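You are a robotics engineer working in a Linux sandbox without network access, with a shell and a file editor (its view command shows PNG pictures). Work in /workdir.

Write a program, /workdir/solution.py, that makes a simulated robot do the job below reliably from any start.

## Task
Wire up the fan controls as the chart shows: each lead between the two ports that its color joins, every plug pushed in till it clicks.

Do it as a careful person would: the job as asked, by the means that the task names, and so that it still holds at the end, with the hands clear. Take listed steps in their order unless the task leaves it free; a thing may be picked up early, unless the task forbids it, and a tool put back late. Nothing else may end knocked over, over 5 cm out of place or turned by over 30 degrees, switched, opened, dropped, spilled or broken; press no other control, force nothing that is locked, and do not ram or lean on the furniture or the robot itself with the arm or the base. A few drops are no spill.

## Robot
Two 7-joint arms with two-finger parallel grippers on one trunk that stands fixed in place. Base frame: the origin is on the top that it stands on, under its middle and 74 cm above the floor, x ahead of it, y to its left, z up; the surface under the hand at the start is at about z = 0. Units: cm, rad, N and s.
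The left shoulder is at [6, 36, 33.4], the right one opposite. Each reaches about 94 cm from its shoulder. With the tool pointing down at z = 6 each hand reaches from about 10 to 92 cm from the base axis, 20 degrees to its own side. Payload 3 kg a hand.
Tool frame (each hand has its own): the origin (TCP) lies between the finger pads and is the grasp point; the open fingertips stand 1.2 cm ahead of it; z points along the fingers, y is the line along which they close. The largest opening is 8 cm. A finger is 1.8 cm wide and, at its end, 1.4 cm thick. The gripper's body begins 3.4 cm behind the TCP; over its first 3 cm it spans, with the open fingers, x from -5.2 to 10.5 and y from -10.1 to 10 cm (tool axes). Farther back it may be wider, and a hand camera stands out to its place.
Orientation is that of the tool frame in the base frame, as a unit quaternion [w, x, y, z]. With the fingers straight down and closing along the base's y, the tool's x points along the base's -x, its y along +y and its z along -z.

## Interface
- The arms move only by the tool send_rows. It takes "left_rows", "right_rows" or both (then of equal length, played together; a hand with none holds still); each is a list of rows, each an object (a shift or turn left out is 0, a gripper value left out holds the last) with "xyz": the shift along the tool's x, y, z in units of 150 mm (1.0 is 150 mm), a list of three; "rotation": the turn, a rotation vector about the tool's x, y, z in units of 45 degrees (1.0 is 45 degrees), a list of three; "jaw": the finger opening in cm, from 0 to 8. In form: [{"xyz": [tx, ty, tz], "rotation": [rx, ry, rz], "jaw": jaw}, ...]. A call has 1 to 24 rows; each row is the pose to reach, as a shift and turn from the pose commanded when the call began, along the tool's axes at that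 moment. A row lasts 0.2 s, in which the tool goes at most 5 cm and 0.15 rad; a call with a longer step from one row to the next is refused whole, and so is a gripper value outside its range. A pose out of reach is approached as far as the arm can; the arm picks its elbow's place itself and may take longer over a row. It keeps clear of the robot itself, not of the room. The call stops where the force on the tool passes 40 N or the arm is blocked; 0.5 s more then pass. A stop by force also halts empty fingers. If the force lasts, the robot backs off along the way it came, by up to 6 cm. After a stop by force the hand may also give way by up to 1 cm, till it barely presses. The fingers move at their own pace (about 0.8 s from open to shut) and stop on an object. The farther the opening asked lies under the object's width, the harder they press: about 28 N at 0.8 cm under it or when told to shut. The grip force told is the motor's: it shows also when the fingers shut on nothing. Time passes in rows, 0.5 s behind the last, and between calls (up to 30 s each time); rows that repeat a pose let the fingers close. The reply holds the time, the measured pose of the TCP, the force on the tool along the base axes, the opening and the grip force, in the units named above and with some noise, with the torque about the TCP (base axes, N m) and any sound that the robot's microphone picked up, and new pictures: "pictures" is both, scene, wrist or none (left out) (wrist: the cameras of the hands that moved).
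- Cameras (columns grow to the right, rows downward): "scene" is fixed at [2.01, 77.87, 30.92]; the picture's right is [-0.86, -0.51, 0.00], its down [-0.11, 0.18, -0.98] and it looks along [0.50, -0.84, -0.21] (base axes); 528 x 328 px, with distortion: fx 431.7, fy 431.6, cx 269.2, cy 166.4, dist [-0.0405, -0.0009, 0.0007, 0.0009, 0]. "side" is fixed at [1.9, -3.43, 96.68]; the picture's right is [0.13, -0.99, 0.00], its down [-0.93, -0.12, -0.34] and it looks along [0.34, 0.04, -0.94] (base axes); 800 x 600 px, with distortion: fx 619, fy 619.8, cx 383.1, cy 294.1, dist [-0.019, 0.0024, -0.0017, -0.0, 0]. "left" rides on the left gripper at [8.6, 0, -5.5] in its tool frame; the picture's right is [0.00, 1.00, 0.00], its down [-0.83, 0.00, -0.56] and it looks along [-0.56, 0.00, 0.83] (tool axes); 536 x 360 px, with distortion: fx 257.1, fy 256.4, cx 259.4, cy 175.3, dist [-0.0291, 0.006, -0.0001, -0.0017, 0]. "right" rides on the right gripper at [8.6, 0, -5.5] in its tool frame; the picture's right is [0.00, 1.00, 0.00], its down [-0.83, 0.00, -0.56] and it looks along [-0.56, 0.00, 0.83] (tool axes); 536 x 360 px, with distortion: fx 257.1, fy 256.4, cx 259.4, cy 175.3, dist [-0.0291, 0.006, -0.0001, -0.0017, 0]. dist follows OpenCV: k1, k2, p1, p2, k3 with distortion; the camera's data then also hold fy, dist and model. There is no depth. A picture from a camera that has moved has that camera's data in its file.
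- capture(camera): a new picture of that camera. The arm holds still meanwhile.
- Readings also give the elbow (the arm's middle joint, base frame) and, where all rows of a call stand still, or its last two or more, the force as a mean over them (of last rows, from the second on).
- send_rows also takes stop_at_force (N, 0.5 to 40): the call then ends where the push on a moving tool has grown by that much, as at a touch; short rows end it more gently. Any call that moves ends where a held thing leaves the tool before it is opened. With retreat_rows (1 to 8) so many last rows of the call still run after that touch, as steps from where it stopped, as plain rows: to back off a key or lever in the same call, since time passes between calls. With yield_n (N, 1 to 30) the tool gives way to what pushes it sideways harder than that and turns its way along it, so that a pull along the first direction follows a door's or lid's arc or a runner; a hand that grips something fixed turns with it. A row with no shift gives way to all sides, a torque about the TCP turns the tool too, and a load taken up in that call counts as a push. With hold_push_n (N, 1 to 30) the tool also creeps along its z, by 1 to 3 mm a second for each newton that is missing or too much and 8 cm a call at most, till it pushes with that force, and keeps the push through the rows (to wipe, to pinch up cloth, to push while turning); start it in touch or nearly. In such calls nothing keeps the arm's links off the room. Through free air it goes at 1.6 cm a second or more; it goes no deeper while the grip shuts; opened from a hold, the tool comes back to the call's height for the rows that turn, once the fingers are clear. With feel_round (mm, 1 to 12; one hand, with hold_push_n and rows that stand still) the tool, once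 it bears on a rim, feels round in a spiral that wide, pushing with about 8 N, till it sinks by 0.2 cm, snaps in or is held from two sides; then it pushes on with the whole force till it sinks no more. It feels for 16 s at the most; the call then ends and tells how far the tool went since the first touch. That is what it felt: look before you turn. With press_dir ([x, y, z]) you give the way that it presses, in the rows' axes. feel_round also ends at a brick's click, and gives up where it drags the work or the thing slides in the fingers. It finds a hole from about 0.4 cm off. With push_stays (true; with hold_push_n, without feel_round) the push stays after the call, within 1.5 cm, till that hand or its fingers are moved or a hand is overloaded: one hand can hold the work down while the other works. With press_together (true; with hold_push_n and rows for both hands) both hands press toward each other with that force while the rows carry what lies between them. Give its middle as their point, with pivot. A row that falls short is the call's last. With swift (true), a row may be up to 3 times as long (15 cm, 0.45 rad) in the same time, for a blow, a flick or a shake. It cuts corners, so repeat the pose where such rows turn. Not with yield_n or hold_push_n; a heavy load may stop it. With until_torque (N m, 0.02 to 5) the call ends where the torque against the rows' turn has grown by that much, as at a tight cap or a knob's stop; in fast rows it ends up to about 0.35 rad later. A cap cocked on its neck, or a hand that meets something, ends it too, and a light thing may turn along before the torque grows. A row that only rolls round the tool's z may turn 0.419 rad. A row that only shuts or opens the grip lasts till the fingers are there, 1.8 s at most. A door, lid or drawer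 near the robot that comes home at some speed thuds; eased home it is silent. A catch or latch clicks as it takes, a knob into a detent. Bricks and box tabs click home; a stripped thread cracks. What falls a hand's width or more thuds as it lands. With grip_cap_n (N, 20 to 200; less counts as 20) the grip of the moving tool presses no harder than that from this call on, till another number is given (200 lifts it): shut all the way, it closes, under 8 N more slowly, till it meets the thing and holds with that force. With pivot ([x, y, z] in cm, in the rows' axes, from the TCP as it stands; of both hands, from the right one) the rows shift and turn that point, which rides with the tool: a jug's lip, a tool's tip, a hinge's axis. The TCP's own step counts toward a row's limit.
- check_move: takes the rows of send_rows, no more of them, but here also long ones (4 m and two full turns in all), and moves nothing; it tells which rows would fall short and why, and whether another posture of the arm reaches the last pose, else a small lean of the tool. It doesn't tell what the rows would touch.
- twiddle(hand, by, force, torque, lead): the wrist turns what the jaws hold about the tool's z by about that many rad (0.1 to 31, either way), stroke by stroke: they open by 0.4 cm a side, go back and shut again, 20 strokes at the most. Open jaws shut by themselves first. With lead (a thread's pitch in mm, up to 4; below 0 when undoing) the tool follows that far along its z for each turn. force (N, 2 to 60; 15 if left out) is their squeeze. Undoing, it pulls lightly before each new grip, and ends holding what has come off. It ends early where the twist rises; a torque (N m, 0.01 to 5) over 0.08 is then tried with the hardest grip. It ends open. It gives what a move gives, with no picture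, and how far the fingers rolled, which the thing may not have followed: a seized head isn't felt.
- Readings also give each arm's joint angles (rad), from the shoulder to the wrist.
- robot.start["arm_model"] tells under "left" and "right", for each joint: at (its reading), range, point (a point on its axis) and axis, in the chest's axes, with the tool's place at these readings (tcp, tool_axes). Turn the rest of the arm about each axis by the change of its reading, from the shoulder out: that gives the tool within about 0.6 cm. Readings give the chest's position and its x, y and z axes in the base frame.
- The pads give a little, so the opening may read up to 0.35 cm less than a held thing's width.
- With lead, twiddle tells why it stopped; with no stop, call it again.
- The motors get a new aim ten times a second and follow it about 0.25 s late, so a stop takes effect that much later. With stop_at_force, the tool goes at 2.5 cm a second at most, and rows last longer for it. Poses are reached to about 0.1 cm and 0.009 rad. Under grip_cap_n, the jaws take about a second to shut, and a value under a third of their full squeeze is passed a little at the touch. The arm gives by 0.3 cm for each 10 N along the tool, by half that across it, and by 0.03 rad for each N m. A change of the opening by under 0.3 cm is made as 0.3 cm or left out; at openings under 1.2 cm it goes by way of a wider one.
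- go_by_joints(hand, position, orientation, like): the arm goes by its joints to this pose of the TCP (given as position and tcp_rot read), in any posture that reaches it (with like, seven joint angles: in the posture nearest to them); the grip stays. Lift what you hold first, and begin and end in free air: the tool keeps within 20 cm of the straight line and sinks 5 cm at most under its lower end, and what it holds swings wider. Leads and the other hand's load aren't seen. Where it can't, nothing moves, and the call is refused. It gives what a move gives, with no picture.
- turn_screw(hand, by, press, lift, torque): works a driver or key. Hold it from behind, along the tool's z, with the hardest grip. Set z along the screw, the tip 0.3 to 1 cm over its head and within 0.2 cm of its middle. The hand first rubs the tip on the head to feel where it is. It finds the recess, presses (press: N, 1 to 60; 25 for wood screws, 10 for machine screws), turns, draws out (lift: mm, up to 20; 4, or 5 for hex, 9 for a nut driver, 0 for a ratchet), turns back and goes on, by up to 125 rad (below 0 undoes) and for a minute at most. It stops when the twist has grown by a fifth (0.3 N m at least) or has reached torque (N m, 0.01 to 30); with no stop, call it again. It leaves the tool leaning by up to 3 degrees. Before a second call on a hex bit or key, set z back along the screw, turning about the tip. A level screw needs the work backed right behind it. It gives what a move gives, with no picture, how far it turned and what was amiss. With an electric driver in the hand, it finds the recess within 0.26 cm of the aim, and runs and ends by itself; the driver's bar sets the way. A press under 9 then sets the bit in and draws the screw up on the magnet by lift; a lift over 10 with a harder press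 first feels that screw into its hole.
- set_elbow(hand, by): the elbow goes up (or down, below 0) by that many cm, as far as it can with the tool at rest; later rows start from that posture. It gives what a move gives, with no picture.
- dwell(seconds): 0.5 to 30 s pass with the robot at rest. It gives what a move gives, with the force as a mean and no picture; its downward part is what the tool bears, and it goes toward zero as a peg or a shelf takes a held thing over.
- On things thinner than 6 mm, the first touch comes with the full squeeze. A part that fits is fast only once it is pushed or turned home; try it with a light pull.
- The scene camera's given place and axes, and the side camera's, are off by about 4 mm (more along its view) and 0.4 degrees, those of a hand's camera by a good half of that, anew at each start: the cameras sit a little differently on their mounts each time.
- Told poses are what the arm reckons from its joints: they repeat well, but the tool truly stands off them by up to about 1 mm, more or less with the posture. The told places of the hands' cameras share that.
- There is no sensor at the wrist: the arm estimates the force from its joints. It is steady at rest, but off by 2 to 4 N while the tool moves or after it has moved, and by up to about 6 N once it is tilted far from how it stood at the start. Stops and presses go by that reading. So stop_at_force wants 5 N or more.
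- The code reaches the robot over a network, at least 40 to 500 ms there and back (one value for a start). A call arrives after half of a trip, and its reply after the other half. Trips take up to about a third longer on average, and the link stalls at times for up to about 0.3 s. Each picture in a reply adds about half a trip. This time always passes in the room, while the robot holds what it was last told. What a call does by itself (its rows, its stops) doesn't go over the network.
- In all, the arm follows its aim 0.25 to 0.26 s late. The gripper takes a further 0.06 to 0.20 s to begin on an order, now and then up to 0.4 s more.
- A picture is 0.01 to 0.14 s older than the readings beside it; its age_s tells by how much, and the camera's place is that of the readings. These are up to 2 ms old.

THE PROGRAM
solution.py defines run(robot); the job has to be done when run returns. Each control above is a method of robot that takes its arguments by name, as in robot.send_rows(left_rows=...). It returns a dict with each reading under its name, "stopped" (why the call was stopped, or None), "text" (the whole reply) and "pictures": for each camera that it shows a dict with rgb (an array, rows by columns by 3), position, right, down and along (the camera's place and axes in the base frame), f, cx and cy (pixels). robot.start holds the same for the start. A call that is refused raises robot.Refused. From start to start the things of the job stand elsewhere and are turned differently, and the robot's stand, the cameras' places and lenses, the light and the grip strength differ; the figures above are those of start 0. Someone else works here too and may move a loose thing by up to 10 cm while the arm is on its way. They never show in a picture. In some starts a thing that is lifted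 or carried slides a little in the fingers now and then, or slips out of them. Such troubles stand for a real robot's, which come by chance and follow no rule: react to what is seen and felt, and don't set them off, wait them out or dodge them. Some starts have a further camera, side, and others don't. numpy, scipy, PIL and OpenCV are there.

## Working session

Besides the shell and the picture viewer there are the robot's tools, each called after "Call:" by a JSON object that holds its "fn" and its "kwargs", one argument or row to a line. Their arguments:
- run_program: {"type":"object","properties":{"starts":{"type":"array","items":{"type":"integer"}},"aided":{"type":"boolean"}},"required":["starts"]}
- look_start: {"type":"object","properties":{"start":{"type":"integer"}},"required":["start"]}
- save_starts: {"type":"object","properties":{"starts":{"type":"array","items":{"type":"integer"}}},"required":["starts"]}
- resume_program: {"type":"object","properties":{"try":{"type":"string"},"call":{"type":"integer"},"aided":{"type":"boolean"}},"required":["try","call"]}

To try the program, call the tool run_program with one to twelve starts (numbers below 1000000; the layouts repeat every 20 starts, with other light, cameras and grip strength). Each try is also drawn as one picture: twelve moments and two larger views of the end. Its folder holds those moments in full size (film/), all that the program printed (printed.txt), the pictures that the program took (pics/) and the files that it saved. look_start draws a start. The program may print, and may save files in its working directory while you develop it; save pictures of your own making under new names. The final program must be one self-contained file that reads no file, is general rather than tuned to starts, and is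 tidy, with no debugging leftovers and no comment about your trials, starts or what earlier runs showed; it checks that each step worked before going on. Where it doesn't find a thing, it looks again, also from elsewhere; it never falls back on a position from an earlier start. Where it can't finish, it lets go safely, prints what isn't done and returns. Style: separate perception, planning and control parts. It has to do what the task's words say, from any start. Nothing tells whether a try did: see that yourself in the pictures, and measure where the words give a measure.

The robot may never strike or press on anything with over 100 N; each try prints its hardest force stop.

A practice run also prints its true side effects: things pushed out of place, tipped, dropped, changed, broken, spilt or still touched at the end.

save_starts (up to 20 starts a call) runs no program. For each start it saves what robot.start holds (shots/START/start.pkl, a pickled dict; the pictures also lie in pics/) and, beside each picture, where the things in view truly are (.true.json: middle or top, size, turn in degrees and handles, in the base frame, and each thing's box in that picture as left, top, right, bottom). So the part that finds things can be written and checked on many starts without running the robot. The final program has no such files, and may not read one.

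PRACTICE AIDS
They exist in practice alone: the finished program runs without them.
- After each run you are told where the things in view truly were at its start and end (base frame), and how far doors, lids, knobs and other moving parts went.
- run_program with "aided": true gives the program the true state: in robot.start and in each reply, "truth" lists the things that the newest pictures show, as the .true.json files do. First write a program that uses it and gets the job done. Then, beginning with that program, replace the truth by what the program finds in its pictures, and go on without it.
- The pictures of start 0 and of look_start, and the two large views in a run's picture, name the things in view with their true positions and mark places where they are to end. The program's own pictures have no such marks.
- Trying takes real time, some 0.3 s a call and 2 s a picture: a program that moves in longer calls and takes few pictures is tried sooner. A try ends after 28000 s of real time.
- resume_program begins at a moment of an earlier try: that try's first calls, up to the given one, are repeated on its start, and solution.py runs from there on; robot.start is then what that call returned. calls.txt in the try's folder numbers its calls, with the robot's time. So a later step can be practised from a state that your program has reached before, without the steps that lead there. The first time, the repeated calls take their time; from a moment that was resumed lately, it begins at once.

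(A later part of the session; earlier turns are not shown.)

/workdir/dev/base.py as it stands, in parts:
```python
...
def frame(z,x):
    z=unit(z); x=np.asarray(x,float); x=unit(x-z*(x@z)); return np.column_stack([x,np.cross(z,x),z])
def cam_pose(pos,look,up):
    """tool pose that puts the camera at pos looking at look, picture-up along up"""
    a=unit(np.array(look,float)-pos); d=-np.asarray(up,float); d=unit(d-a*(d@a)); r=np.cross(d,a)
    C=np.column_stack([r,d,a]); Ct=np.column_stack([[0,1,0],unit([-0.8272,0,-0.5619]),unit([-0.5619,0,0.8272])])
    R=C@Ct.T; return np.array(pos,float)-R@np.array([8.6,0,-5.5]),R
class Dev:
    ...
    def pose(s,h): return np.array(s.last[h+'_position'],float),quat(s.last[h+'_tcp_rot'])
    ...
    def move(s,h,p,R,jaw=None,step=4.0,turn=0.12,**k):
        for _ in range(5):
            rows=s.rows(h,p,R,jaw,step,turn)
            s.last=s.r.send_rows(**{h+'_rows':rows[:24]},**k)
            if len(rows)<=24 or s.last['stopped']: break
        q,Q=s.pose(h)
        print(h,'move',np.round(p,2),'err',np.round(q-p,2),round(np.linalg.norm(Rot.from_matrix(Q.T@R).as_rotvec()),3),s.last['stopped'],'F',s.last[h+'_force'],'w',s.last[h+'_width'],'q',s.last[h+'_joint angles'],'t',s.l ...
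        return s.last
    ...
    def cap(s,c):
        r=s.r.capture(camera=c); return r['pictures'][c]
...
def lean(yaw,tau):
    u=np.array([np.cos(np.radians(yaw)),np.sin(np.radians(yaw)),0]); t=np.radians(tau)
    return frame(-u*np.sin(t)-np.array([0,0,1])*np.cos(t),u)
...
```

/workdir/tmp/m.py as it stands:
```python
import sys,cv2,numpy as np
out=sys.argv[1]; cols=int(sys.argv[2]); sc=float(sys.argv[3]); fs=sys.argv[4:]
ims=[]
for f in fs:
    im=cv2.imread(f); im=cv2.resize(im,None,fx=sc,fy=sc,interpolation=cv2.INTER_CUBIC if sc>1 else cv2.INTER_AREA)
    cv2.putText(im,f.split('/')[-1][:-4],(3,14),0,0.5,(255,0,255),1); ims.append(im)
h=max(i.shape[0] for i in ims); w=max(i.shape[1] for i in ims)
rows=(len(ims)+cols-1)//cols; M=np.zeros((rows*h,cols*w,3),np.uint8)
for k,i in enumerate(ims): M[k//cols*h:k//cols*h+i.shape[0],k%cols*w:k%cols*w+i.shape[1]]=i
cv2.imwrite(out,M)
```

Call:
{"fn": "run_program", "kwargs": {
  "starts": [0],
  "aided": true
}}

```text
start 0: the program ran to its end; ended at 44 s after 37 calls; force stops 0; side effects: none; picture: runs/008_start0/film.png
truly, at the start (base frame, cm): blue lead middle [34.1, 5.0, 0.3]; blue plug middle [35.3, 23.1, 0.6], turned 176.0 degrees; blue plug middle [33.0, -13.2, 0.6], turned -3.0 degrees; green lead middle [38.2, -1.2, 0.3]; green plug middle [37.4, 17.0, 0.6], turned -178.0 degrees; green plug middle [39.0, -19.4, 0.6], turned 3.0 degrees; red lead middle [43.5, 7.7, 0.3]; red plug middle [45.1, 25.8, 0.6], turned 174.0 degrees; red plug middle [42.0, -10.5, 0.6], turned -4.0 degrees; yellow lead middle [44.5, 0.3, 0.3]; yellow plug middle [45.1, 18.4, 0.6], turned 177.0 degrees; yellow plug middle [44.1, -17.9, 0.6], turned -1.0 degrees; black lead middle [53.2, 0.5,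 0.4]; black plug middle [48.8, 17.9, 0.6], turned -169.0 degrees; black plug middle [57.7, -16.8, 0.7], turned 1.0 degrees; wiring chart middle [63.4, 10.7, 13.3], turned -92.0 degrees
truly, at the end (base frame, cm): blue lead middle [26.7, 11.5, 6.8]; blue plug middle [35.8, 24.3, 0.9], turned 146.0 degrees; blue plug middle [26.0, -0.5, 4.9], turned 10.0 degrees; green lead middle [38.2, -1.2, 0.3]; green plug middle [37.4, 17.0, 0.6], turned -178.0 degrees; green plug middle [39.0, -19.4, 0.6], turned 3.0 degrees; red lead middle [43.5, 7.7, 0.3]; red plug middle [45.1, 25.8, 0.6], turned 174.0 degrees; red plug middle [42.0, -10.5, 0.6], turned -4.0 degrees; yellow lead middle [44.5, 0.3, 0.3]; yellow plug middle [45.1, 18.4, 0.6], turned 177.0 degrees; yellow plug middle [44.1, -17.9, 0.6], turned -1.0 degrees; black lead middle [53.2, 0.5, 0.4]; black plug middle [48.8, 17.9, 0.6], turned -169.0 degrees; black plug middle [57.7, -16.8, 0.7], turned 1.0 degrees; wiring chart middle [63.4, 10.7, 13.3], turned -92.0 degrees
rr [ 0.05 -0.06  0.1 ] 0.004 None F [-0.3, -2.2, 2.1] w 1.2 q [0.272, 0.621, 0.438, 1.983, 0.49, 1.628, 0.52] t 21.1
   plug [28.9, -0.4, 13.9] yaw 10.0 tilt 1 [11.6, 16.2] in tool [-0.23 -0.02  1.02] others [([35.6, 24.0, 1.1], 69)] [([[28.8, -0.2, 17.8], [28.9, -0.4, 16.4], [34.8, 22.3, 1.8], [34.8, 22.3, 1.8]], 18.7)]
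left move [26.75  1.68  9.33] err [ 0.02  0.06 -0.01] 0.005 None F [0.4, -1.4, 0.8] w 1.2 q [0.283, 0.661, 0.421, 2.091, 0.476, 1.496, 0.447] t 22.8
   plug [25.9, 1.7, 8.8] yaw 10.0 tilt 1 [6.5, 11.1] in tool [-0.22 -0.04  0.99] others [([35.6, 24.1, 0.8], 82)] [([[24.4, 4.1, 14.1], [25.9, 1.7, 11.3], [34.4, 22.5, 1.1], [34.4, 22.5, 1.1]], 14.1)]
left move [26.75 -0.32  6.83] err [-0.03  0.   -0.08] 0.007 None F [1.9, -0.8, 1.6] w 1.2 q [0.318, 0.757, 0.419, 2.018, 0.473, 1.466, 0.457] t 24.0
   plug [25.9, -0.3, 6.2] yaw 10.0 tilt 1 [3.9, 8.5] in tool [-0.28  0.02  0.95] others [([35.7, 24.2, 0.8], 81)] [([[24.9, 1.3, 11.5], [25.9, -0.3, 8.8], [34.5, 22.6, 1.2], [34.5, 22.6, 1.2]], 11.6)]
0 [26.77, -0.34, 6.62] [1.6, -1.2, 1.8] [-0.04, -0.07, 0.1] None
1 [26.75, -0.36, 6.42] [1.5, -1.6, 2.0] [-0.08, 0.01, 0.15] None
2 [26.79, -0.39, 6.24] [2.6, -5.0, 2.1] [-0.16, 0.04, -0.02] None
3 [26.79, -0.4, 6.1] [2.7, -5.2, 4.2] [-0.2, 0.04, -0.02] None
4 [26.81, -0.39, 5.98] [2.1, -4.3, 7.0] [-0.14, 0.11, 0.07] None
5 [26.82, -0.4, 5.89] [2.2, -4.2, 9.0] [-0.12, 0.12, 0.01] None
6 [26.82, -0.41, 5.78] [2.1, -3.6, 13.1] [-0.03, 0.15, -0.09] None
7 [26.81, -0.44, 5.67] [1.8, -2.4, 18.6] [-0.06, 0.09, -0.09] None
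8 [26.8, -0.4, 5.42] [1.7, -2.9, 15.3] [0.0, 0.03, -0.18] snap
   plug [26.0, -0.5, 4.9] yaw 10.0 tilt 1 [2.6, 7.2] in tool [-0.26 -0.1   0.92] others [([35.8, 24.3, 0.9], 80)] [([[24.8, 1.5, 10.3], [26.0, -0.5, 7.4], [34.5, 22.7, 1.2], [34.5, 22.7, 1.2]], 10.4)]
left move [31.76 -0.33  8.35] err [-0.03  0.03 -0.04] 0.002 None F [0.3, -1.1, 0.9] w 2.39 q [0.298, 0.785, 0.393, 1.88, 0.433, 1.581, 0.487] t 39.6
   plug [26.0, -0.5, 4.9] yaw 10.0 tilt 1 [2.6, 7.2] in tool [-1.48 -0.21  6.5 ] others [([35.8, 24.3, 0.9], 80)] [([[24.8, 1.5, 10.2], [26.0, -0.5, 7.4], [34.5, 22.7, 1.2], [34.5, 22.7, 1.2]], 10.4)]
left move [42 10 28] err [0.   0.   0.02] 0.006 None F [0.4, 0.4, -1.9] w 2.39 q [0.26, -0.26, 0.361, 2.482, 0.115, 0.906, 0.543] t 43.0
   plug [26.0, -0.5, 4.9] yaw 10.0 tilt 1 [2.6, 7.2] in tool [ 16.06 -10.4   23.12] others [([35.8, 24.3, 0.9], 80)] [([[24.8, 1.5, 10.2], [26.0, -0.5, 7.4], [34.5, 22.7, 1.2], [34.5, 22.7, 1.2]], 10.4)]
```

```bash
cd /workdir; R=runs/008_start0; head -22 $R/printed.txt | cut -c1-200;  python3 tmp/m.py tmp/a.png 4 0.8 $(ls $R/pics/*_{left,scene}.png | grep -v 000_ | sort )
```

```text
right move [ 32 -42  42] err [-0.08  0.   -0.05] 0.005 None F [-0.5, -0.3, 1.9] w 8.0 q [-0.007, -0.977, -0.152, 2.632, -0.124, 1.48, -0.084] t 2.7
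left move [42 10 28] err [-0.05  0.01 -0.04] 0.006 None F [1.5, -0.2, -1.2] w 8.0 q [0.284, -0.258, 0.337, 2.484, 0.105, 0.906, 0.543] t 4.7
left move [ 33.03 -12.55  11.51] err [ 0.09 -0.1   0.1 ] 0.004 None F [2.0, -1.8, -2.1] w 2.58 q [0.489, 0.387, 0.531, 2.372, 0.005, 0.175, -0.665] t 8.2
left move [ 33.03 -12.55   2.51] err [ 0.09 -0.04 -0.01] 0.008 None F [0.7, -0.4, -2.0] w 2.58 q [0.651, 0.621, 0.346, 2.307, -0.082, -0.003, -0.627] t 9.8
left move [ 33.03 -12.55   1.01] err [0.13 0.07 0.37] 0.006 stopped in row 8 (left hand): the force on the tool changed by as much as was asked; the commanded pose now lies on the row's line, as far a
left move [ 33.16 -12.48   1.46] err [-0.05 -0.04 -0.01] 0.007 None F [3.8, -1.1, -3.3] w 2.55 q [0.654, 0.651, 0.339, 2.295, -0.091, -0.016, -0.635] t 13.4
left jaw 0 1.2 27.9 None
   plug [33.1, -13.2, 0.6] yaw -2.0 tilt 90 [-0.1, 1.4] in tool [-0.36  0.07  1.01] others [([35.3, 23.1, 0.7], 90)] [([[33.2, -11.1, 0.6], [33.2, -11.1, 0.6], [35.1, 21.0, 0.7], [35.1, 21.0, 0.7]], 0
left move [35.03 -8.55 13.51] err [-0.02  0.09 -0.08] 0.009 None F [0.8, -1.5, -1.3] w 1.2 q [0.225, 0.311, 0.717, 2.459, 0.04, 0.201, -0.763] t 16.4
   plug [35.0, -9.1, 12.6] yaw 3.0 tilt 91 [11.8, 13.4] in tool [-0.34  0.02  0.99] others [([35.3, 23.8, 0.7], 90)] [([[35.0, 21.7, 0.7], [35.1, -7.0, 12.6], [35.1, -7.0, 12.6], [35.0, 21.7, 0.7]], 1
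[[-0.30901699  0.         -0.95105652]
 [ 0.          1.          0.        ]
 [ 0.95105652  0.         -0.30901699]]
left move [29.75 -0.32 14.33] err [ 0.05 -0.06  0.1 ] 0.004 None F [-0.3, -2.2, 2.1] w 1.2 q [0.272, 0.621, 0.438, 1.983, 0.49, 1.628, 0.52] t 21.1
   plug [28.9, -0.4, 13.9] yaw 10.0 tilt 1 [11.6, 16.2] in tool [-0.23 -0.02  1.02] others [([35.6, 24.0, 1.1], 69)] [([[28.8, -0.2, 17.8], [28.9, -0.4, 16.4], [34.8, 22.3, 1.8], [34.8, 22.3, 1.8]], 1
left move [26.75  1.68  9.33] err [ 0.02  0.06 -0.01] 0.005 None F [0.4, -1.4, 0.8] w 1.2 q [0.283, 0.661, 0.421, 2.091, 0.476, 1.496, 0.447] t 22.8
   plug [25.9, 1.7, 8.8] yaw 10.0 tilt 1 [6.5, 11.1] in tool [-0.22 -0.04  0.99] others [([35.6, 24.1, 0.8], 82)] [([[24.4, 4.1, 14.1], [25.9, 1.7, 11.3], [34.4, 22.5, 1.1], [34.4, 22.5, 1.1]], 14.1)]
left move [26.75 -0.32  6.83] err [-0.03  0.   -0.08] 0.007 None F [1.9, -0.8, 1.6] w 1.2 q [0.318, 0.757, 0.419, 2.018, 0.473, 1.466, 0.457] t 24.0
   plug [25.9, -0.3, 6.2] yaw 10.0 tilt 1 [3.9, 8.5] in tool [-0.28  0.02  0.95] others [([35.7, 24.2, 0.8], 81)] [([[24.9, 1.3, 11.5], [25.9, -0.3, 8.8], [34.5, 22.6, 1.2], [34.5, 22.6, 1.2]], 11.6)]
0 [26.77, -0.34, 6.62] [1.6, -1.2, 1.8] [-0.04, -0.07, 0.1] None
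1 [26.75, -0.36, 6.42] [1.5, -1.6, 2.0] [-0.08, 0.01, 0.15] None
2 [26.79, -0.39, 6.24] [2.6, -5.0, 2.1] [-0.16, 0.04, -0.02] None
```

View /workdir/tmp/a.png

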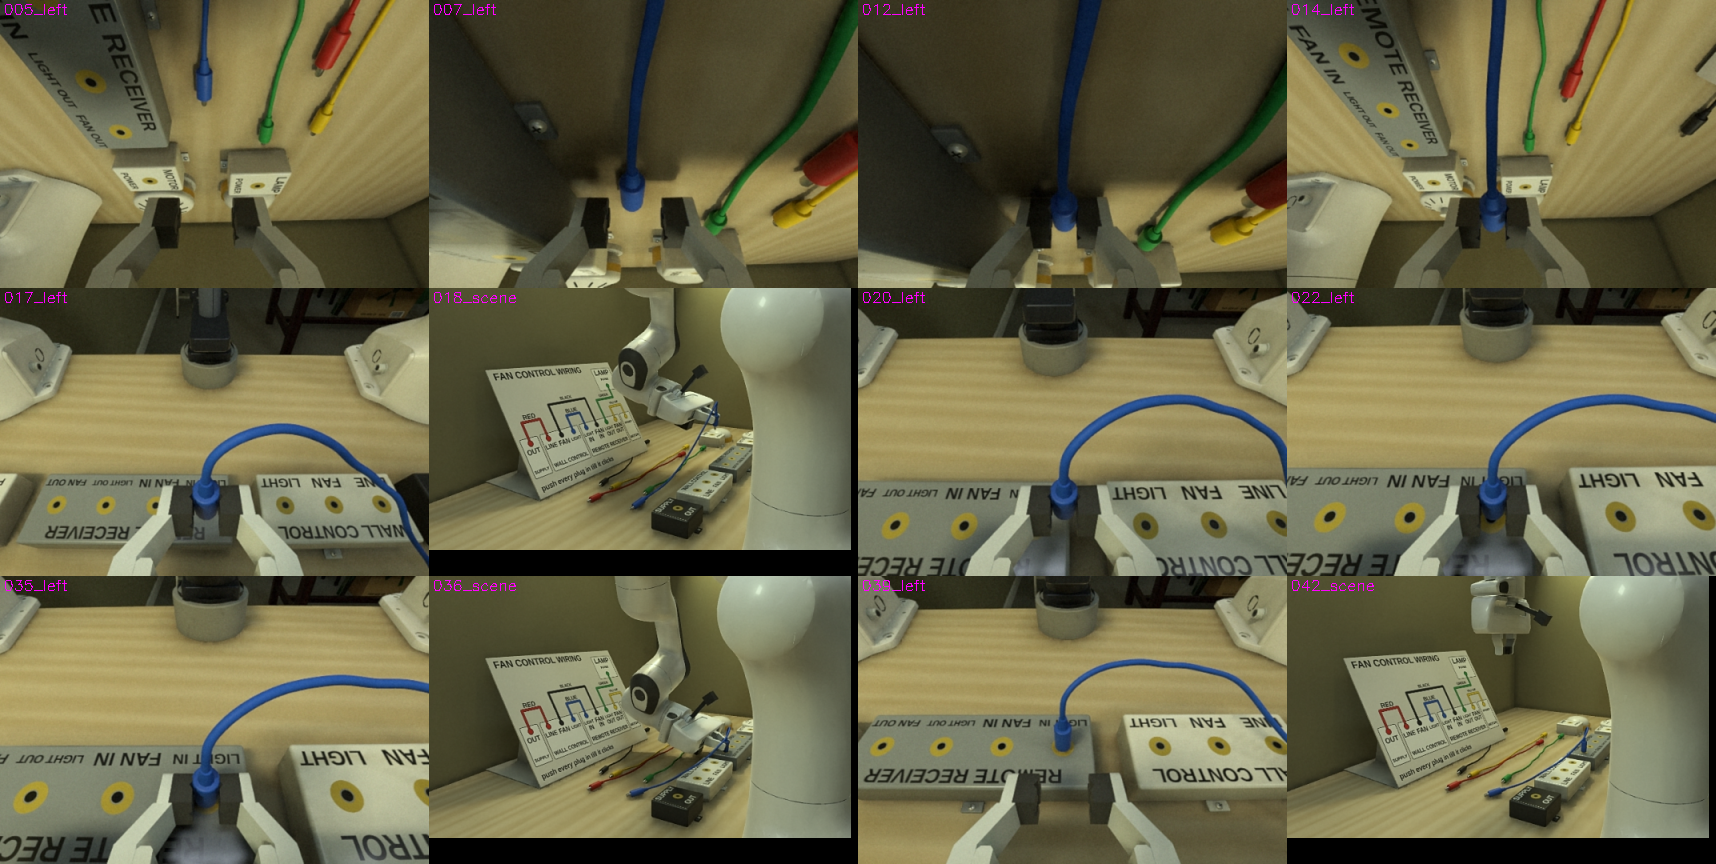

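```bash
cd /workdir; cat > dev/e7.py <<'E'
def run(robot):
    import io,contextlib,json
    d=Dev(robot); h='left'; D=frame([0,0,-1],[-1,0,0]); log=[]
    def mv(p,R,**k):
        q0=d.last[h+'_joint angles']; p0,R0=d.pose(h)
        with contextlib.redirect_stdout(io.StringIO()): d.move(h,p,R,**k)
        log.append(dict(q0=q0,p=list(map(float,p)),R=np.array(R).tolist(),q=d.last[h+'_joint angles'],stop=d.last['stopped']))
        if d.last['stopped'] and not k.get('stop_at_force'): print('STOP',p,d.last['stopped'])
    def view(pos,look,up):
        p,R=cam_pose(np.array(pos,float),look,up); mv(p,R); d.cap(h)
    with contextlib.redirect_stdout(io.StringIO()): d.move('right',[24,-40,48],D)
    print(d.last['right_joint angles'],d.last['right_elbow'])
    mv([42,10,30],D)
    view([45,12,38],[45,12,0],[-1,0,0]); view([45,-14,38],[45,-14,0],[-1,0,0])
    view([24,6,34],[62,6,13],[-1,0,0]); 
    view([32,-24,22],[32,-24,0],[-1,0,0]); view([38,-20,18],[30,-26,0],[-1,0,0])
    view([30,-8,16],[32,-30,3],[0,1,0]); mv([38,-5,25],D)
    view([32,-4,22],[28,-4,0],[-1,0,0]); view([32,20,22],[28,20,0],[-1,0,0])
    mv([42,30,30],D)
    view([58,52,22],[60,25,8],[0,1,0]); view([62,48,12],[60,25,6],[0,1,0])
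    mv([45,50,30],lean(90,0)); mv([40,50,25],D)
    for th in (60,70,80,88):
        t=np.radians(th); R=frame([-np.sin(t),0,-np.cos(t)],[-np.cos(t),0,np.sin(t)])
        mv([32,52,8],R); mv([32,52,0],R,stop_at_force=6,step=0.35); p,Q=d.pose(h)
        print(th,p,round(np.degrees(np.arccos(-Q[2,2])),1),d.last[h+'_force'],d.last[h+'_ft_torque'],d.last['stopped'][:60]); mv([32,52,9],R)
    json.dump(log,open('log.json','w'))
E
cat dev/base.py dev/e7.py > solution.py
```

```text
(no output)
```

Call:
{"fn": "run_program", "kwargs": {
  "starts": [0],
  "aided": true
}}

```text
start 0: the program ran to its end; ended at 70 s after 38 calls; force stops 0; side effects: none; picture: runs/009_start0/film.png
truly, at the start (base frame, cm): blue lead middle [34.1, 5.0, 0.3]; blue plug middle [35.3, 23.1, 0.6], turned 176.0 degrees; blue plug middle [33.0, -13.2, 0.6], turned -3.0 degrees; green lead middle [38.2, -1.2, 0.3]; green plug middle [37.4, 17.0, 0.6], turned -178.0 degrees; green plug middle [39.0, -19.4, 0.6], turned 3.0 degrees; red lead middle [43.5, 7.7, 0.3]; red plug middle [45.1, 25.8, 0.6], turned 174.0 degrees; red plug middle [42.0, -10.5, 0.6], turned -4.0 degrees; yellow lead middle [44.5, 0.3, 0.3]; yellow plug middle [45.1, 18.4, 0.6], turned 177.0 degrees; yellow plug middle [44.1, -17.9, 0.6], turned -1.0 degrees; black lead middle [53.2, 0.5, 0.4]; black plug middle [48.8, 17.9, 0.6], turned -169.0 degrees; black plug middle [57.7, -16.8, 0.7], turned 1.0 degrees; wiring chart middle [63.4, 10.7, 13.3], turned -92.0 degrees
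truly, at the end (base frame, cm): blue lead middle [34.1, 5.0, 0.3]; blue plug middle [35.3, 23.1, 0.6], turned 176.0 degrees; blue plug middle [33.0, -13.2, 0.6], turned -3.0 degrees; green lead middle [38.2, -1.2, 0.3]; green plug middle [37.4, 17.0, 0.6], turned -178.0 degrees; green plug middle [39.0, -19.4, 0.6], turned 3.0 degrees; red lead middle [43.5, 7.7, 0.3]; red plug middle [45.1, 25.8, 0.6], turned 174.0 degrees; red plug middle [42.0, -10.5, 0.6], turned -4.0 degrees; yellow lead middle [44.5, 0.3, 0.3]; yellow plug middle [45.1, 18.4, 0.6], turned 177.0 degrees; yellow plug middle [44.1, -17.9, 0.6], turned -1.0 degrees; black lead middle [53.2, 0.5, 0.4]; black plug middle [48.8, 17.9, 0.6], turned -169.0 degrees; black plug middle [57.7, -16.8, 0.7], turned 1.0 degrees
[0.045, -1.21, -0.119, 2.555, -0.11, 1.787, -0.021] [-20.59, -38.19, 52.29]
60 [32.07 52.03  2.19] 60.0 [1.0, -1.5, 1.9] [0.1, -0.07, 0.01] stopped in row 19 (left hand): the force on the tool changed
70 [32.01 52.02  3.32] 70.0 [0.1, -1.3, 2.3] [-0.13, -0.14, -0.07] stopped in row 15 (left hand): the force on the tool changed
80 [32.02 51.94  4.28] 79.9 [-0.3, -2.0, 3.0] [0.03, -0.15, -0.18] stopped in row 13 (left hand): the force on the tool changed
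88 [32.03 51.97  5.03] 88.4 [-1.2, -2.2, 2.6] [-0.06, -0.04, -0.13] stopped in row 11 (left hand): the force on the tool changed
```

```bash
cd /workdir; R=runs/009_start0; ls $R; python3 tmp/m.py tmp/a.png 3 1 $(ls $R/pics/*_left.png | grep -v 000_ | sort )
```

```text
calls.txt
film
film.png
log.json
pics
printed.txt
solution.py
```

View /workdir/tmp/a.png

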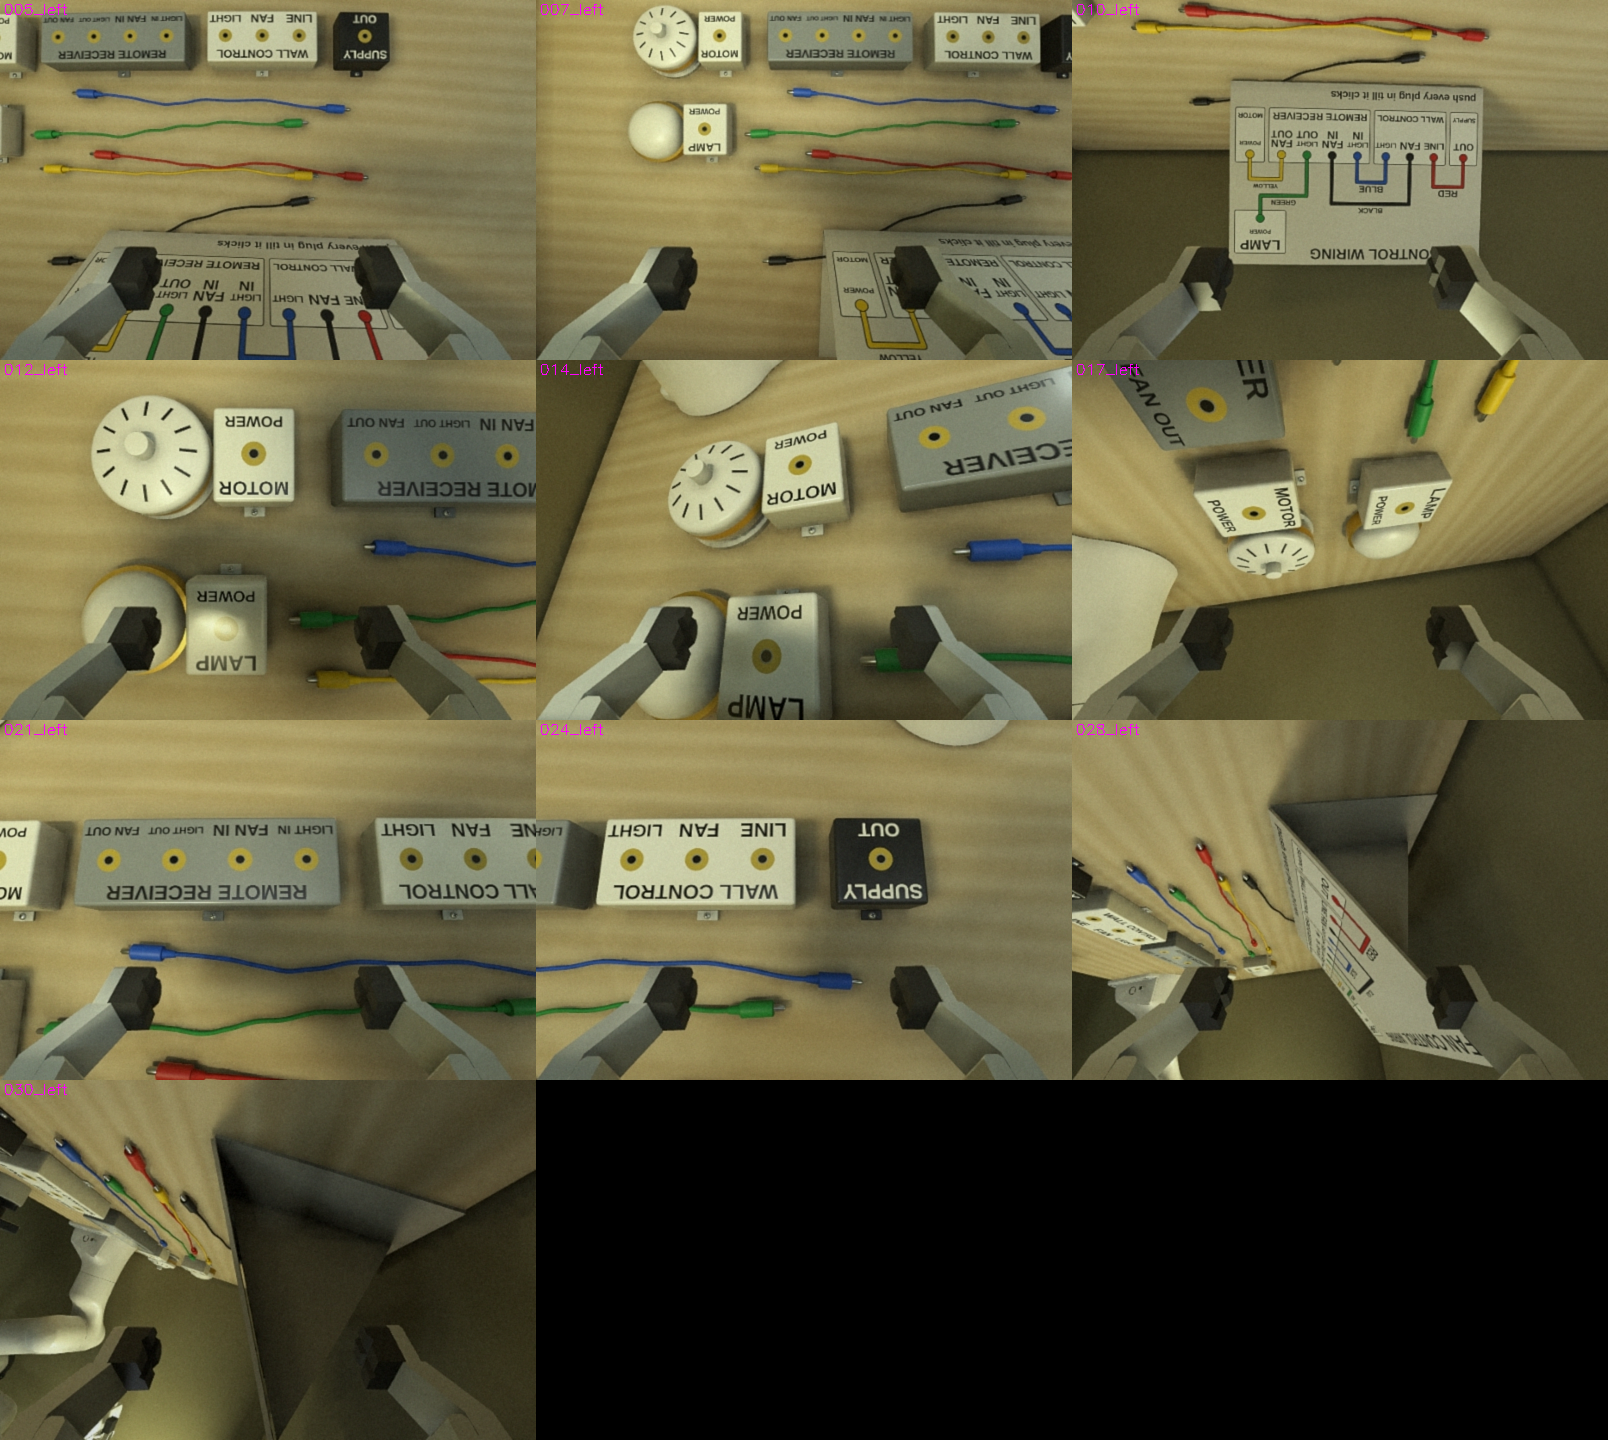

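```bash
cd /workdir; ls; ls dev tmp runs; cat dev/base.py; cat dev/e6.py; cat dev/kin.py; cat dev/geo.py
```

```text
dev
pics
runs
shots
solution.py
start0
tmp
dev:
base.py
e1.py
e2.py
e3.py
e4.py
e5.py
e6.py
e7.py
geo.py
kin.py

runs:
002_start0
003_start0
004_start0
005_start0
006_start0
007_start0
008_start0
009_start0

tmp:
a.png
b.png
c.py
m.py
mos.py
side0.png
side1.png
side2.png
side3.png
side4.png
t.py
import numpy as np, cv2, pickle
from scipy.spatial.transform import Rotation as Rot
def unit(v):
    v=np.asarray(v,float); return v/np.linalg.norm(v)
def quat(q): return Rot.from_quat([q[1],q[2],q[3],q[0]]).as_matrix()
def frame(z,x):
    z=unit(z); x=np.asarray(x,float); x=unit(x-z*(x@z)); return np.column_stack([x,np.cross(z,x),z])
def cam_pose(pos,look,up):
    """tool pose that puts the camera at pos looking at look, picture-up along up"""
    a=unit(np.array(look,float)-pos); d=-np.asarray(up,float); d=unit(d-a*(d@a)); r=np.cross(d,a)
    C=np.column_stack([r,d,a]); Ct=np.column_stack([[0,1,0],unit([-0.8272,0,-0.5619]),unit([-0.5619,0,0.8272])])
    R=C@Ct.T; return np.array(pos,float)-R@np.array([8.6,0,-5.5]),R
class Dev:
    def __init__(s,robot):
        s.r=robot; s.last=robot.start; s.n=0
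    def pose(s,h): return np.array(s.last[h+'_position'],float),quat(s.last[h+'_tcp_rot'])
    def rows(s,h,p,R,jaw=None,step=4.0,turn=0.12):
        p0,R0=s.pose(h); d=R0.T@(np.array(p,float)-p0); w=Rot.from_matrix(R0.T@R).as_rotvec()
        n=max(1,int(np.ceil(max(np.linalg.norm(d)/step,np.linalg.norm(w)/turn))))
        rows=[dict(xyz=list(d*(i+1)/n/15),rotation=list(w*(i+1)/n/(np.pi/4))) for i in range(n)]
        if jaw is not None:
            for r in rows: r['jaw']=jaw
        return rows
    def move(s,h,p,R,jaw=None,step=4.0,turn=0.12,**k):
        for _ in range(5):
            rows=s.rows(h,p,R,jaw,step,turn)
            s.last=s.r.send_rows(**{h+'_rows':rows[:24]},**k)
            if len(rows)<=24 or s.last['stopped']: break
        q,Q=s.pose(h)
        print(h,'move',np.round(p,2),'err',np.round(q-p,2),round(np.linalg.norm(Rot.from_matrix(Q.T@R).as_rotvec()),3),s.last['stopped'],'F',s.last[h+'_force'],'w',s.last[h+'_width'],'q',s.last[h+'_joint angles'],'t',s.last['time'])
        return s.last
    def jaw(s,h,w,**k):
        s.last=s.r.send_rows(**{h+'_rows':[dict(jaw=w)]},**k)
        print(h,'jaw',w,s.last[h+'_width'],s.last[h+'_gripper_force'],s.last['stopped'])
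    def cap(s,c):
        r=s.r.capture(camera=c); return r['pictures'][c]
    def path(s,h,poses,**k):
        p0,R0=s.pose(h)
        rows=[dict(xyz=list(R0.T@(np.array(p,float)-p0)/15),rotation=list(Rot.from_matrix(R0.T@R).as_rotvec()/(np.pi/4))) for p,R in poses]
        s.last=s.r.send_rows(**{h+'_rows':rows},**k)
        q,Q=s.pose(h)
        print(h,'path',np.round(poses[-1][0],2),'err',np.round(q-poses[-1][0],2),s.last['stopped'],'F',s.last[h+'_force'],'w',s.last[h+'_width'],'t',s.last['time'])
        return s.last
    def inhand(s,h,col,cam=None):
        rep=s.r.capture(camera=cam or h); p,R=s.pose(h)
        T=rep['truth']; T=T if isinstance(T,list) else T['things']
        pl=[t for t in T if t['name']==col+' plug']; ld=[t for t in T if t['name']==col+' lead']
        if not pl: print('no plug'); return None
        t=min(pl,key=lambda t:np.linalg.norm(t['centre']-p)); c=np.array(t['centre'])
        print('   plug',t['centre'],'yaw',t.get('yaw'),'tilt',t.get('tilt'),t.get('foot_top_z'),'in tool',np.round(R.T@(c-p),2),'others',[(u['centre'],u.get('tilt')) for u in pl if u is not t],[(l['corners'],l['top_z']) for l in ld])
        return c,t
def lean(yaw,tau):
    u=np.array([np.cos(np.radians(yaw)),np.sin(np.radians(yaw)),0]); t=np.radians(tau)
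    return frame(-u*np.sin(t)-np.array([0,0,1])*np.cos(t),u)
def extra(rep):
    return [l for l in rep['text'].split('\n') if not l.startswith(('left','right','time','chest'))],[ (k,rep[k]) for k in rep if not k.startswith(('left','right','time','chest','text','pictures','truth','stopped'))]
def grip_frame(a,y,th):
    a=unit(a); y=unit(y-a*(a@y)); n=np.cross(a,y)   # n: from the hand towards the plug
    th=np.radians(th); z=np.cos(th)*a+np.sin(th)*n; x=-np.sin(th)*a+np.cos(th)*n
    return np.column_stack([x,np.cross(z,x),z])
def run(robot):
    d=Dev(robot); h='left'; TH=72
    D=frame([0,0,-1],[-1,0,0]); dn=np.array([0,0,-1.])
    d.move('right',[32,-42,42],D)
    a=np.array([np.cos(np.radians(-93)),np.sin(np.radians(-93)),0])
    R=grip_frame(a,np.cross(dn,a),TH); rear_t=np.array([0.88,0,0.62]); a_t=R.T@a
    p=np.array([33.0,-13.2,0.65])-1.3*a-R@rear_t
    d.move(h,[42,10,28],D)
    d.move(h,p+[0,0,10],R,jaw=2.6); d.cap(h)
    d.move(h,p+[0,0,1],R); d.cap(h)
    d.move(h,p+[0,0,-0.5],R,stop_at_force=6,step=0.2)
    q,_=d.pose(h); d.move(h,q+[0,0,0.08],R)
    d.jaw(h,0); d.inhand(h,'blue')
    d.move(h,p+[2,4,12],R); c,t=d.inhand(h,'blue')
    q,Q=d.pose(h); c_t=Q.T@(c-q)
    R2=grip_frame(dn,np.cross([-1,0,0],dn),TH); print(R2)
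    port=np.array([25.92,-0.3,3.4])
    def at(dz): return port+[0,0,2.3+dz]-R2@c_t
    d.move(h,at(8)+[3,0,0],R2); d.inhand(h,'blue'); d.cap('scene')
    d.move(h,at(3)+[0,2,0],R2); d.inhand(h,'blue')
    d.move(h,at(0.5),R2); d.inhand(h,'blue'); d.cap('side')
    for i in range(10):
        d.last=robot.send_rows(left_rows=[dict(xyz=list(a_t*0.2/15))]*3)
        print(i,d.last['left_position'],d.last['left_force'],d.last['left_ft_torque'],d.last.get('heard'))
        if d.last.get('heard'): break
    d.inhand(h,'blue'); d.cap('scene')
    d.last=robot.send_rows(left_rows=[dict(xyz=list(-a_t*0.3/15),jaw=2.4)]*5)
    q,_=d.pose(h); d.move(h,q+[5,0,3],R2); d.inhand(h,'blue')
    d.move(h,[42,10,28],D); d.cap('scene'); d.inhand(h,'blue','side')
import numpy as np
from scipy.spatial.transform import Rotation as Rot
class Arm:
    def __init__(s,start,h):
        m=start['arm_model'][h]; c=np.array(start['chest position']); A=np.array(start['chest axes']).T
        s.at=np.array(m['at']); s.lim=np.array(m['range']); s.pt=np.array(m['point'])@A.T+c; s.ax=np.array(m['axis'])@A.T
        s.ax/=np.linalg.norm(s.ax,axis=1)[:,None]
        s.tcp=A@np.array(m['tcp'])+c; s.R=A@np.array(m['tool_axes']).T
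    def fk(s,q):
        R=np.eye(3); t=np.zeros(3); P=[];Ax=[]
        Rs=Rot.from_rotvec(s.ax*(np.array(q)-s.at)[:,None]).as_matrix()
        for i in range(7):
            P.append(R@s.pt[i]+t); Ax.append(R@s.ax[i])
            t=t+R@(s.pt[i]-Rs[i]@s.pt[i]); R=R@Rs[i]
        return R@s.tcp+t,R@s.R,np.array(P),np.array(Ax)
import json,cv2,numpy as np
class C:
    def __init__(s,f):
        if isinstance(f,str):
            f=f[:-4] if f.endswith('.png') else f
            j=json.load(open(f+'.json')); s.rgb=cv2.imread(f+'.png')[:,:,::-1].copy()
        else: j=f; s.rgb=f['rgb']
        s.j=dict(j,rgb=s.rgb)
        s.p=np.array(j['position'],float); s.R=np.column_stack([j['right'],j['down'],j['along']])
        s.K=np.array([[j['f'],0,j['cx']],[0,j['fy'],j['cy']],[0,0,1]]); s.d=np.array(j['dist'],float)
    def ray(s,u,v):
        x=cv2.undistortPoints(np.array([[[u,v]]],float),s.K,s.d)[0,0]; r=s.R@np.r_[x,1]; return r/np.linalg.norm(r)
    def at(s,u,v,z=0,ax=2):
        r=s.ray(u,v); return s.p+r*(z-s.p[ax])/r[ax]
    def px(s,P):
        Q=(np.atleast_2d(P)-s.p)@s.R
        return cv2.projectPoints(Q,np.zeros(3),np.zeros(3),s.K,s.d)[0][:,0]
def tri(obs):
    A=np.zeros((3,3));b=np.zeros(3)
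    for c,u,v in obs:
        r=c.ray(u,v); M=np.eye(3)-np.outer(r,r); A+=M;b+=M@c.p
    return np.linalg.solve(A,b)
np.set_printoptions(precision=2,suppress=True,linewidth=160)
```

```bash
cd /workdir; cat tmp/m.py tmp/c.py; ls runs/009_start0 runs/009_start0/pics; cat dev/e7.py; ls shots/0 shots/0/pics
```

```text
import sys,cv2,numpy as np
out=sys.argv[1]; cols=int(sys.argv[2]); sc=float(sys.argv[3]); fs=sys.argv[4:]
ims=[]
for f in fs:
    im=cv2.imread(f); im=cv2.resize(im,None,fx=sc,fy=sc,interpolation=cv2.INTER_CUBIC if sc>1 else cv2.INTER_AREA)
    cv2.putText(im,f.split('/')[-1][:-4],(3,14),0,0.5,(255,0,255),1); ims.append(im)
h=max(i.shape[0] for i in ims); w=max(i.shape[1] for i in ims)
rows=(len(ims)+cols-1)//cols; M=np.zeros((rows*h,cols*w,3),np.uint8)
for k,i in enumerate(ims): M[k//cols*h:k//cols*h+i.shape[0],k%cols*w:k%cols*w+i.shape[1]]=i
cv2.imwrite(out,M)
import sys,cv2,numpy as np
# out cols  file:x0,y0,x1,y1:scale ...
out=sys.argv[1]; cols=int(sys.argv[2]); ims=[]
for a in sys.argv[3:]:
    f,b,sc=a.split(':'); x0,y0,x1,y1=map(int,b.split(',')); sc=float(sc)
    im=cv2.resize(cv2.imread(f)[y0:y1,x0:x1],None,fx=sc,fy=sc,interpolation=cv2.INTER_CUBIC); ims.append(im)
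h=max(i.shape[0] for i in ims); w=max(i.shape[1] for i in ims)
rows=(len(ims)+cols-1)//cols; M=np.zeros((rows*h,cols*w,3),np.uint8)
for k,i in enumerate(ims): M[k//cols*h:k//cols*h+i.shape[0],k%cols*w:k%cols*w+i.shape[1]]=i
cv2.imwrite(out,M)
runs/009_start0:
calls.txt
film
film.png
log.json
pics
printed.txt
solution.py

runs/009_start0/pics:
000_left.json
000_left.png
000_right.json
000_right.png
000_scene.json
000_scene.png
000_side.json
000_side.png
005_left.json
005_left.png
007_left.json
007_left.png
010_left.json
010_left.png
012_left.json
012_left.png
014_left.json
014_left.png
017_left.json
017_left.png
021_left.json
021_left.png
024_left.json
024_left.png
028_left.json
028_left.png
030_left.json
030_left.png
def run(robot):
    import io,contextlib,json
    d=Dev(robot); h='left'; D=frame([0,0,-1],[-1,0,0]); log=[]
    def mv(p,R,**k):
        q0=d.last[h+'_joint angles']; p0,R0=d.pose(h)
        with contextlib.redirect_stdout(io.StringIO()): d.move(h,p,R,**k)
        log.append(dict(q0=q0,p=list(map(float,p)),R=np.array(R).tolist(),q=d.last[h+'_joint angles'],stop=d.last['stopped']))
        if d.last['stopped'] and not k.get('stop_at_force'): print('STOP',p,d.last['stopped'])
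    def view(pos,look,up):
        p,R=cam_pose(np.array(pos,float),look,up); mv(p,R); d.cap(h)
    with contextlib.redirect_stdout(io.StringIO()): d.move('right',[24,-40,48],D)
    print(d.last['right_joint angles'],d.last['right_elbow'])
    mv([42,10,30],D)
    view([45,12,38],[45,12,0],[-1,0,0]); view([45,-14,38],[45,-14,0],[-1,0,0])
    view([24,6,34],[62,6,13],[-1,0,0]); 
    view([32,-24,22],[32,-24,0],[-1,0,0]); view([38,-20,18],[30,-26,0],[-1,0,0])
    view([30,-8,16],[32,-30,3],[0,1,0]); mv([38,-5,25],D)
    view([32,-4,22],[28,-4,0],[-1,0,0]); view([32,20,22],[28,20,0],[-1,0,0])
    mv([42,30,30],D)
    view([58,52,22],[60,25,8],[0,1,0]); view([62,48,12],[60,25,6],[0,1,0])
    mv([45,50,30],lean(90,0)); mv([40,50,25],D)
    for th in (60,70,80,88):
        t=np.radians(th); R=frame([-np.sin(t),0,-np.cos(t)],[-np.cos(t),0,np.sin(t)])
        mv([32,52,8],R); mv([32,52,0],R,stop_at_force=6,step=0.35); p,Q=d.pose(h)
        print(th,p,round(np.degrees(np.arccos(-Q[2,2])),1),d.last[h+'_force'],d.last[h+'_ft_torque'],d.last['stopped'][:60]); mv([32,52,9],R)
    json.dump(log,open('log.json','w'))
shots/0:
pics
start.pkl

shots/0/pics:
000_left.json
000_left.png
000_left.true.json
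000_right.json
000_right.png
000_right.true.json
000_scene.json
000_scene.png
000_scene.true.json
000_side.json
000_side.png
000_side.true.json
```

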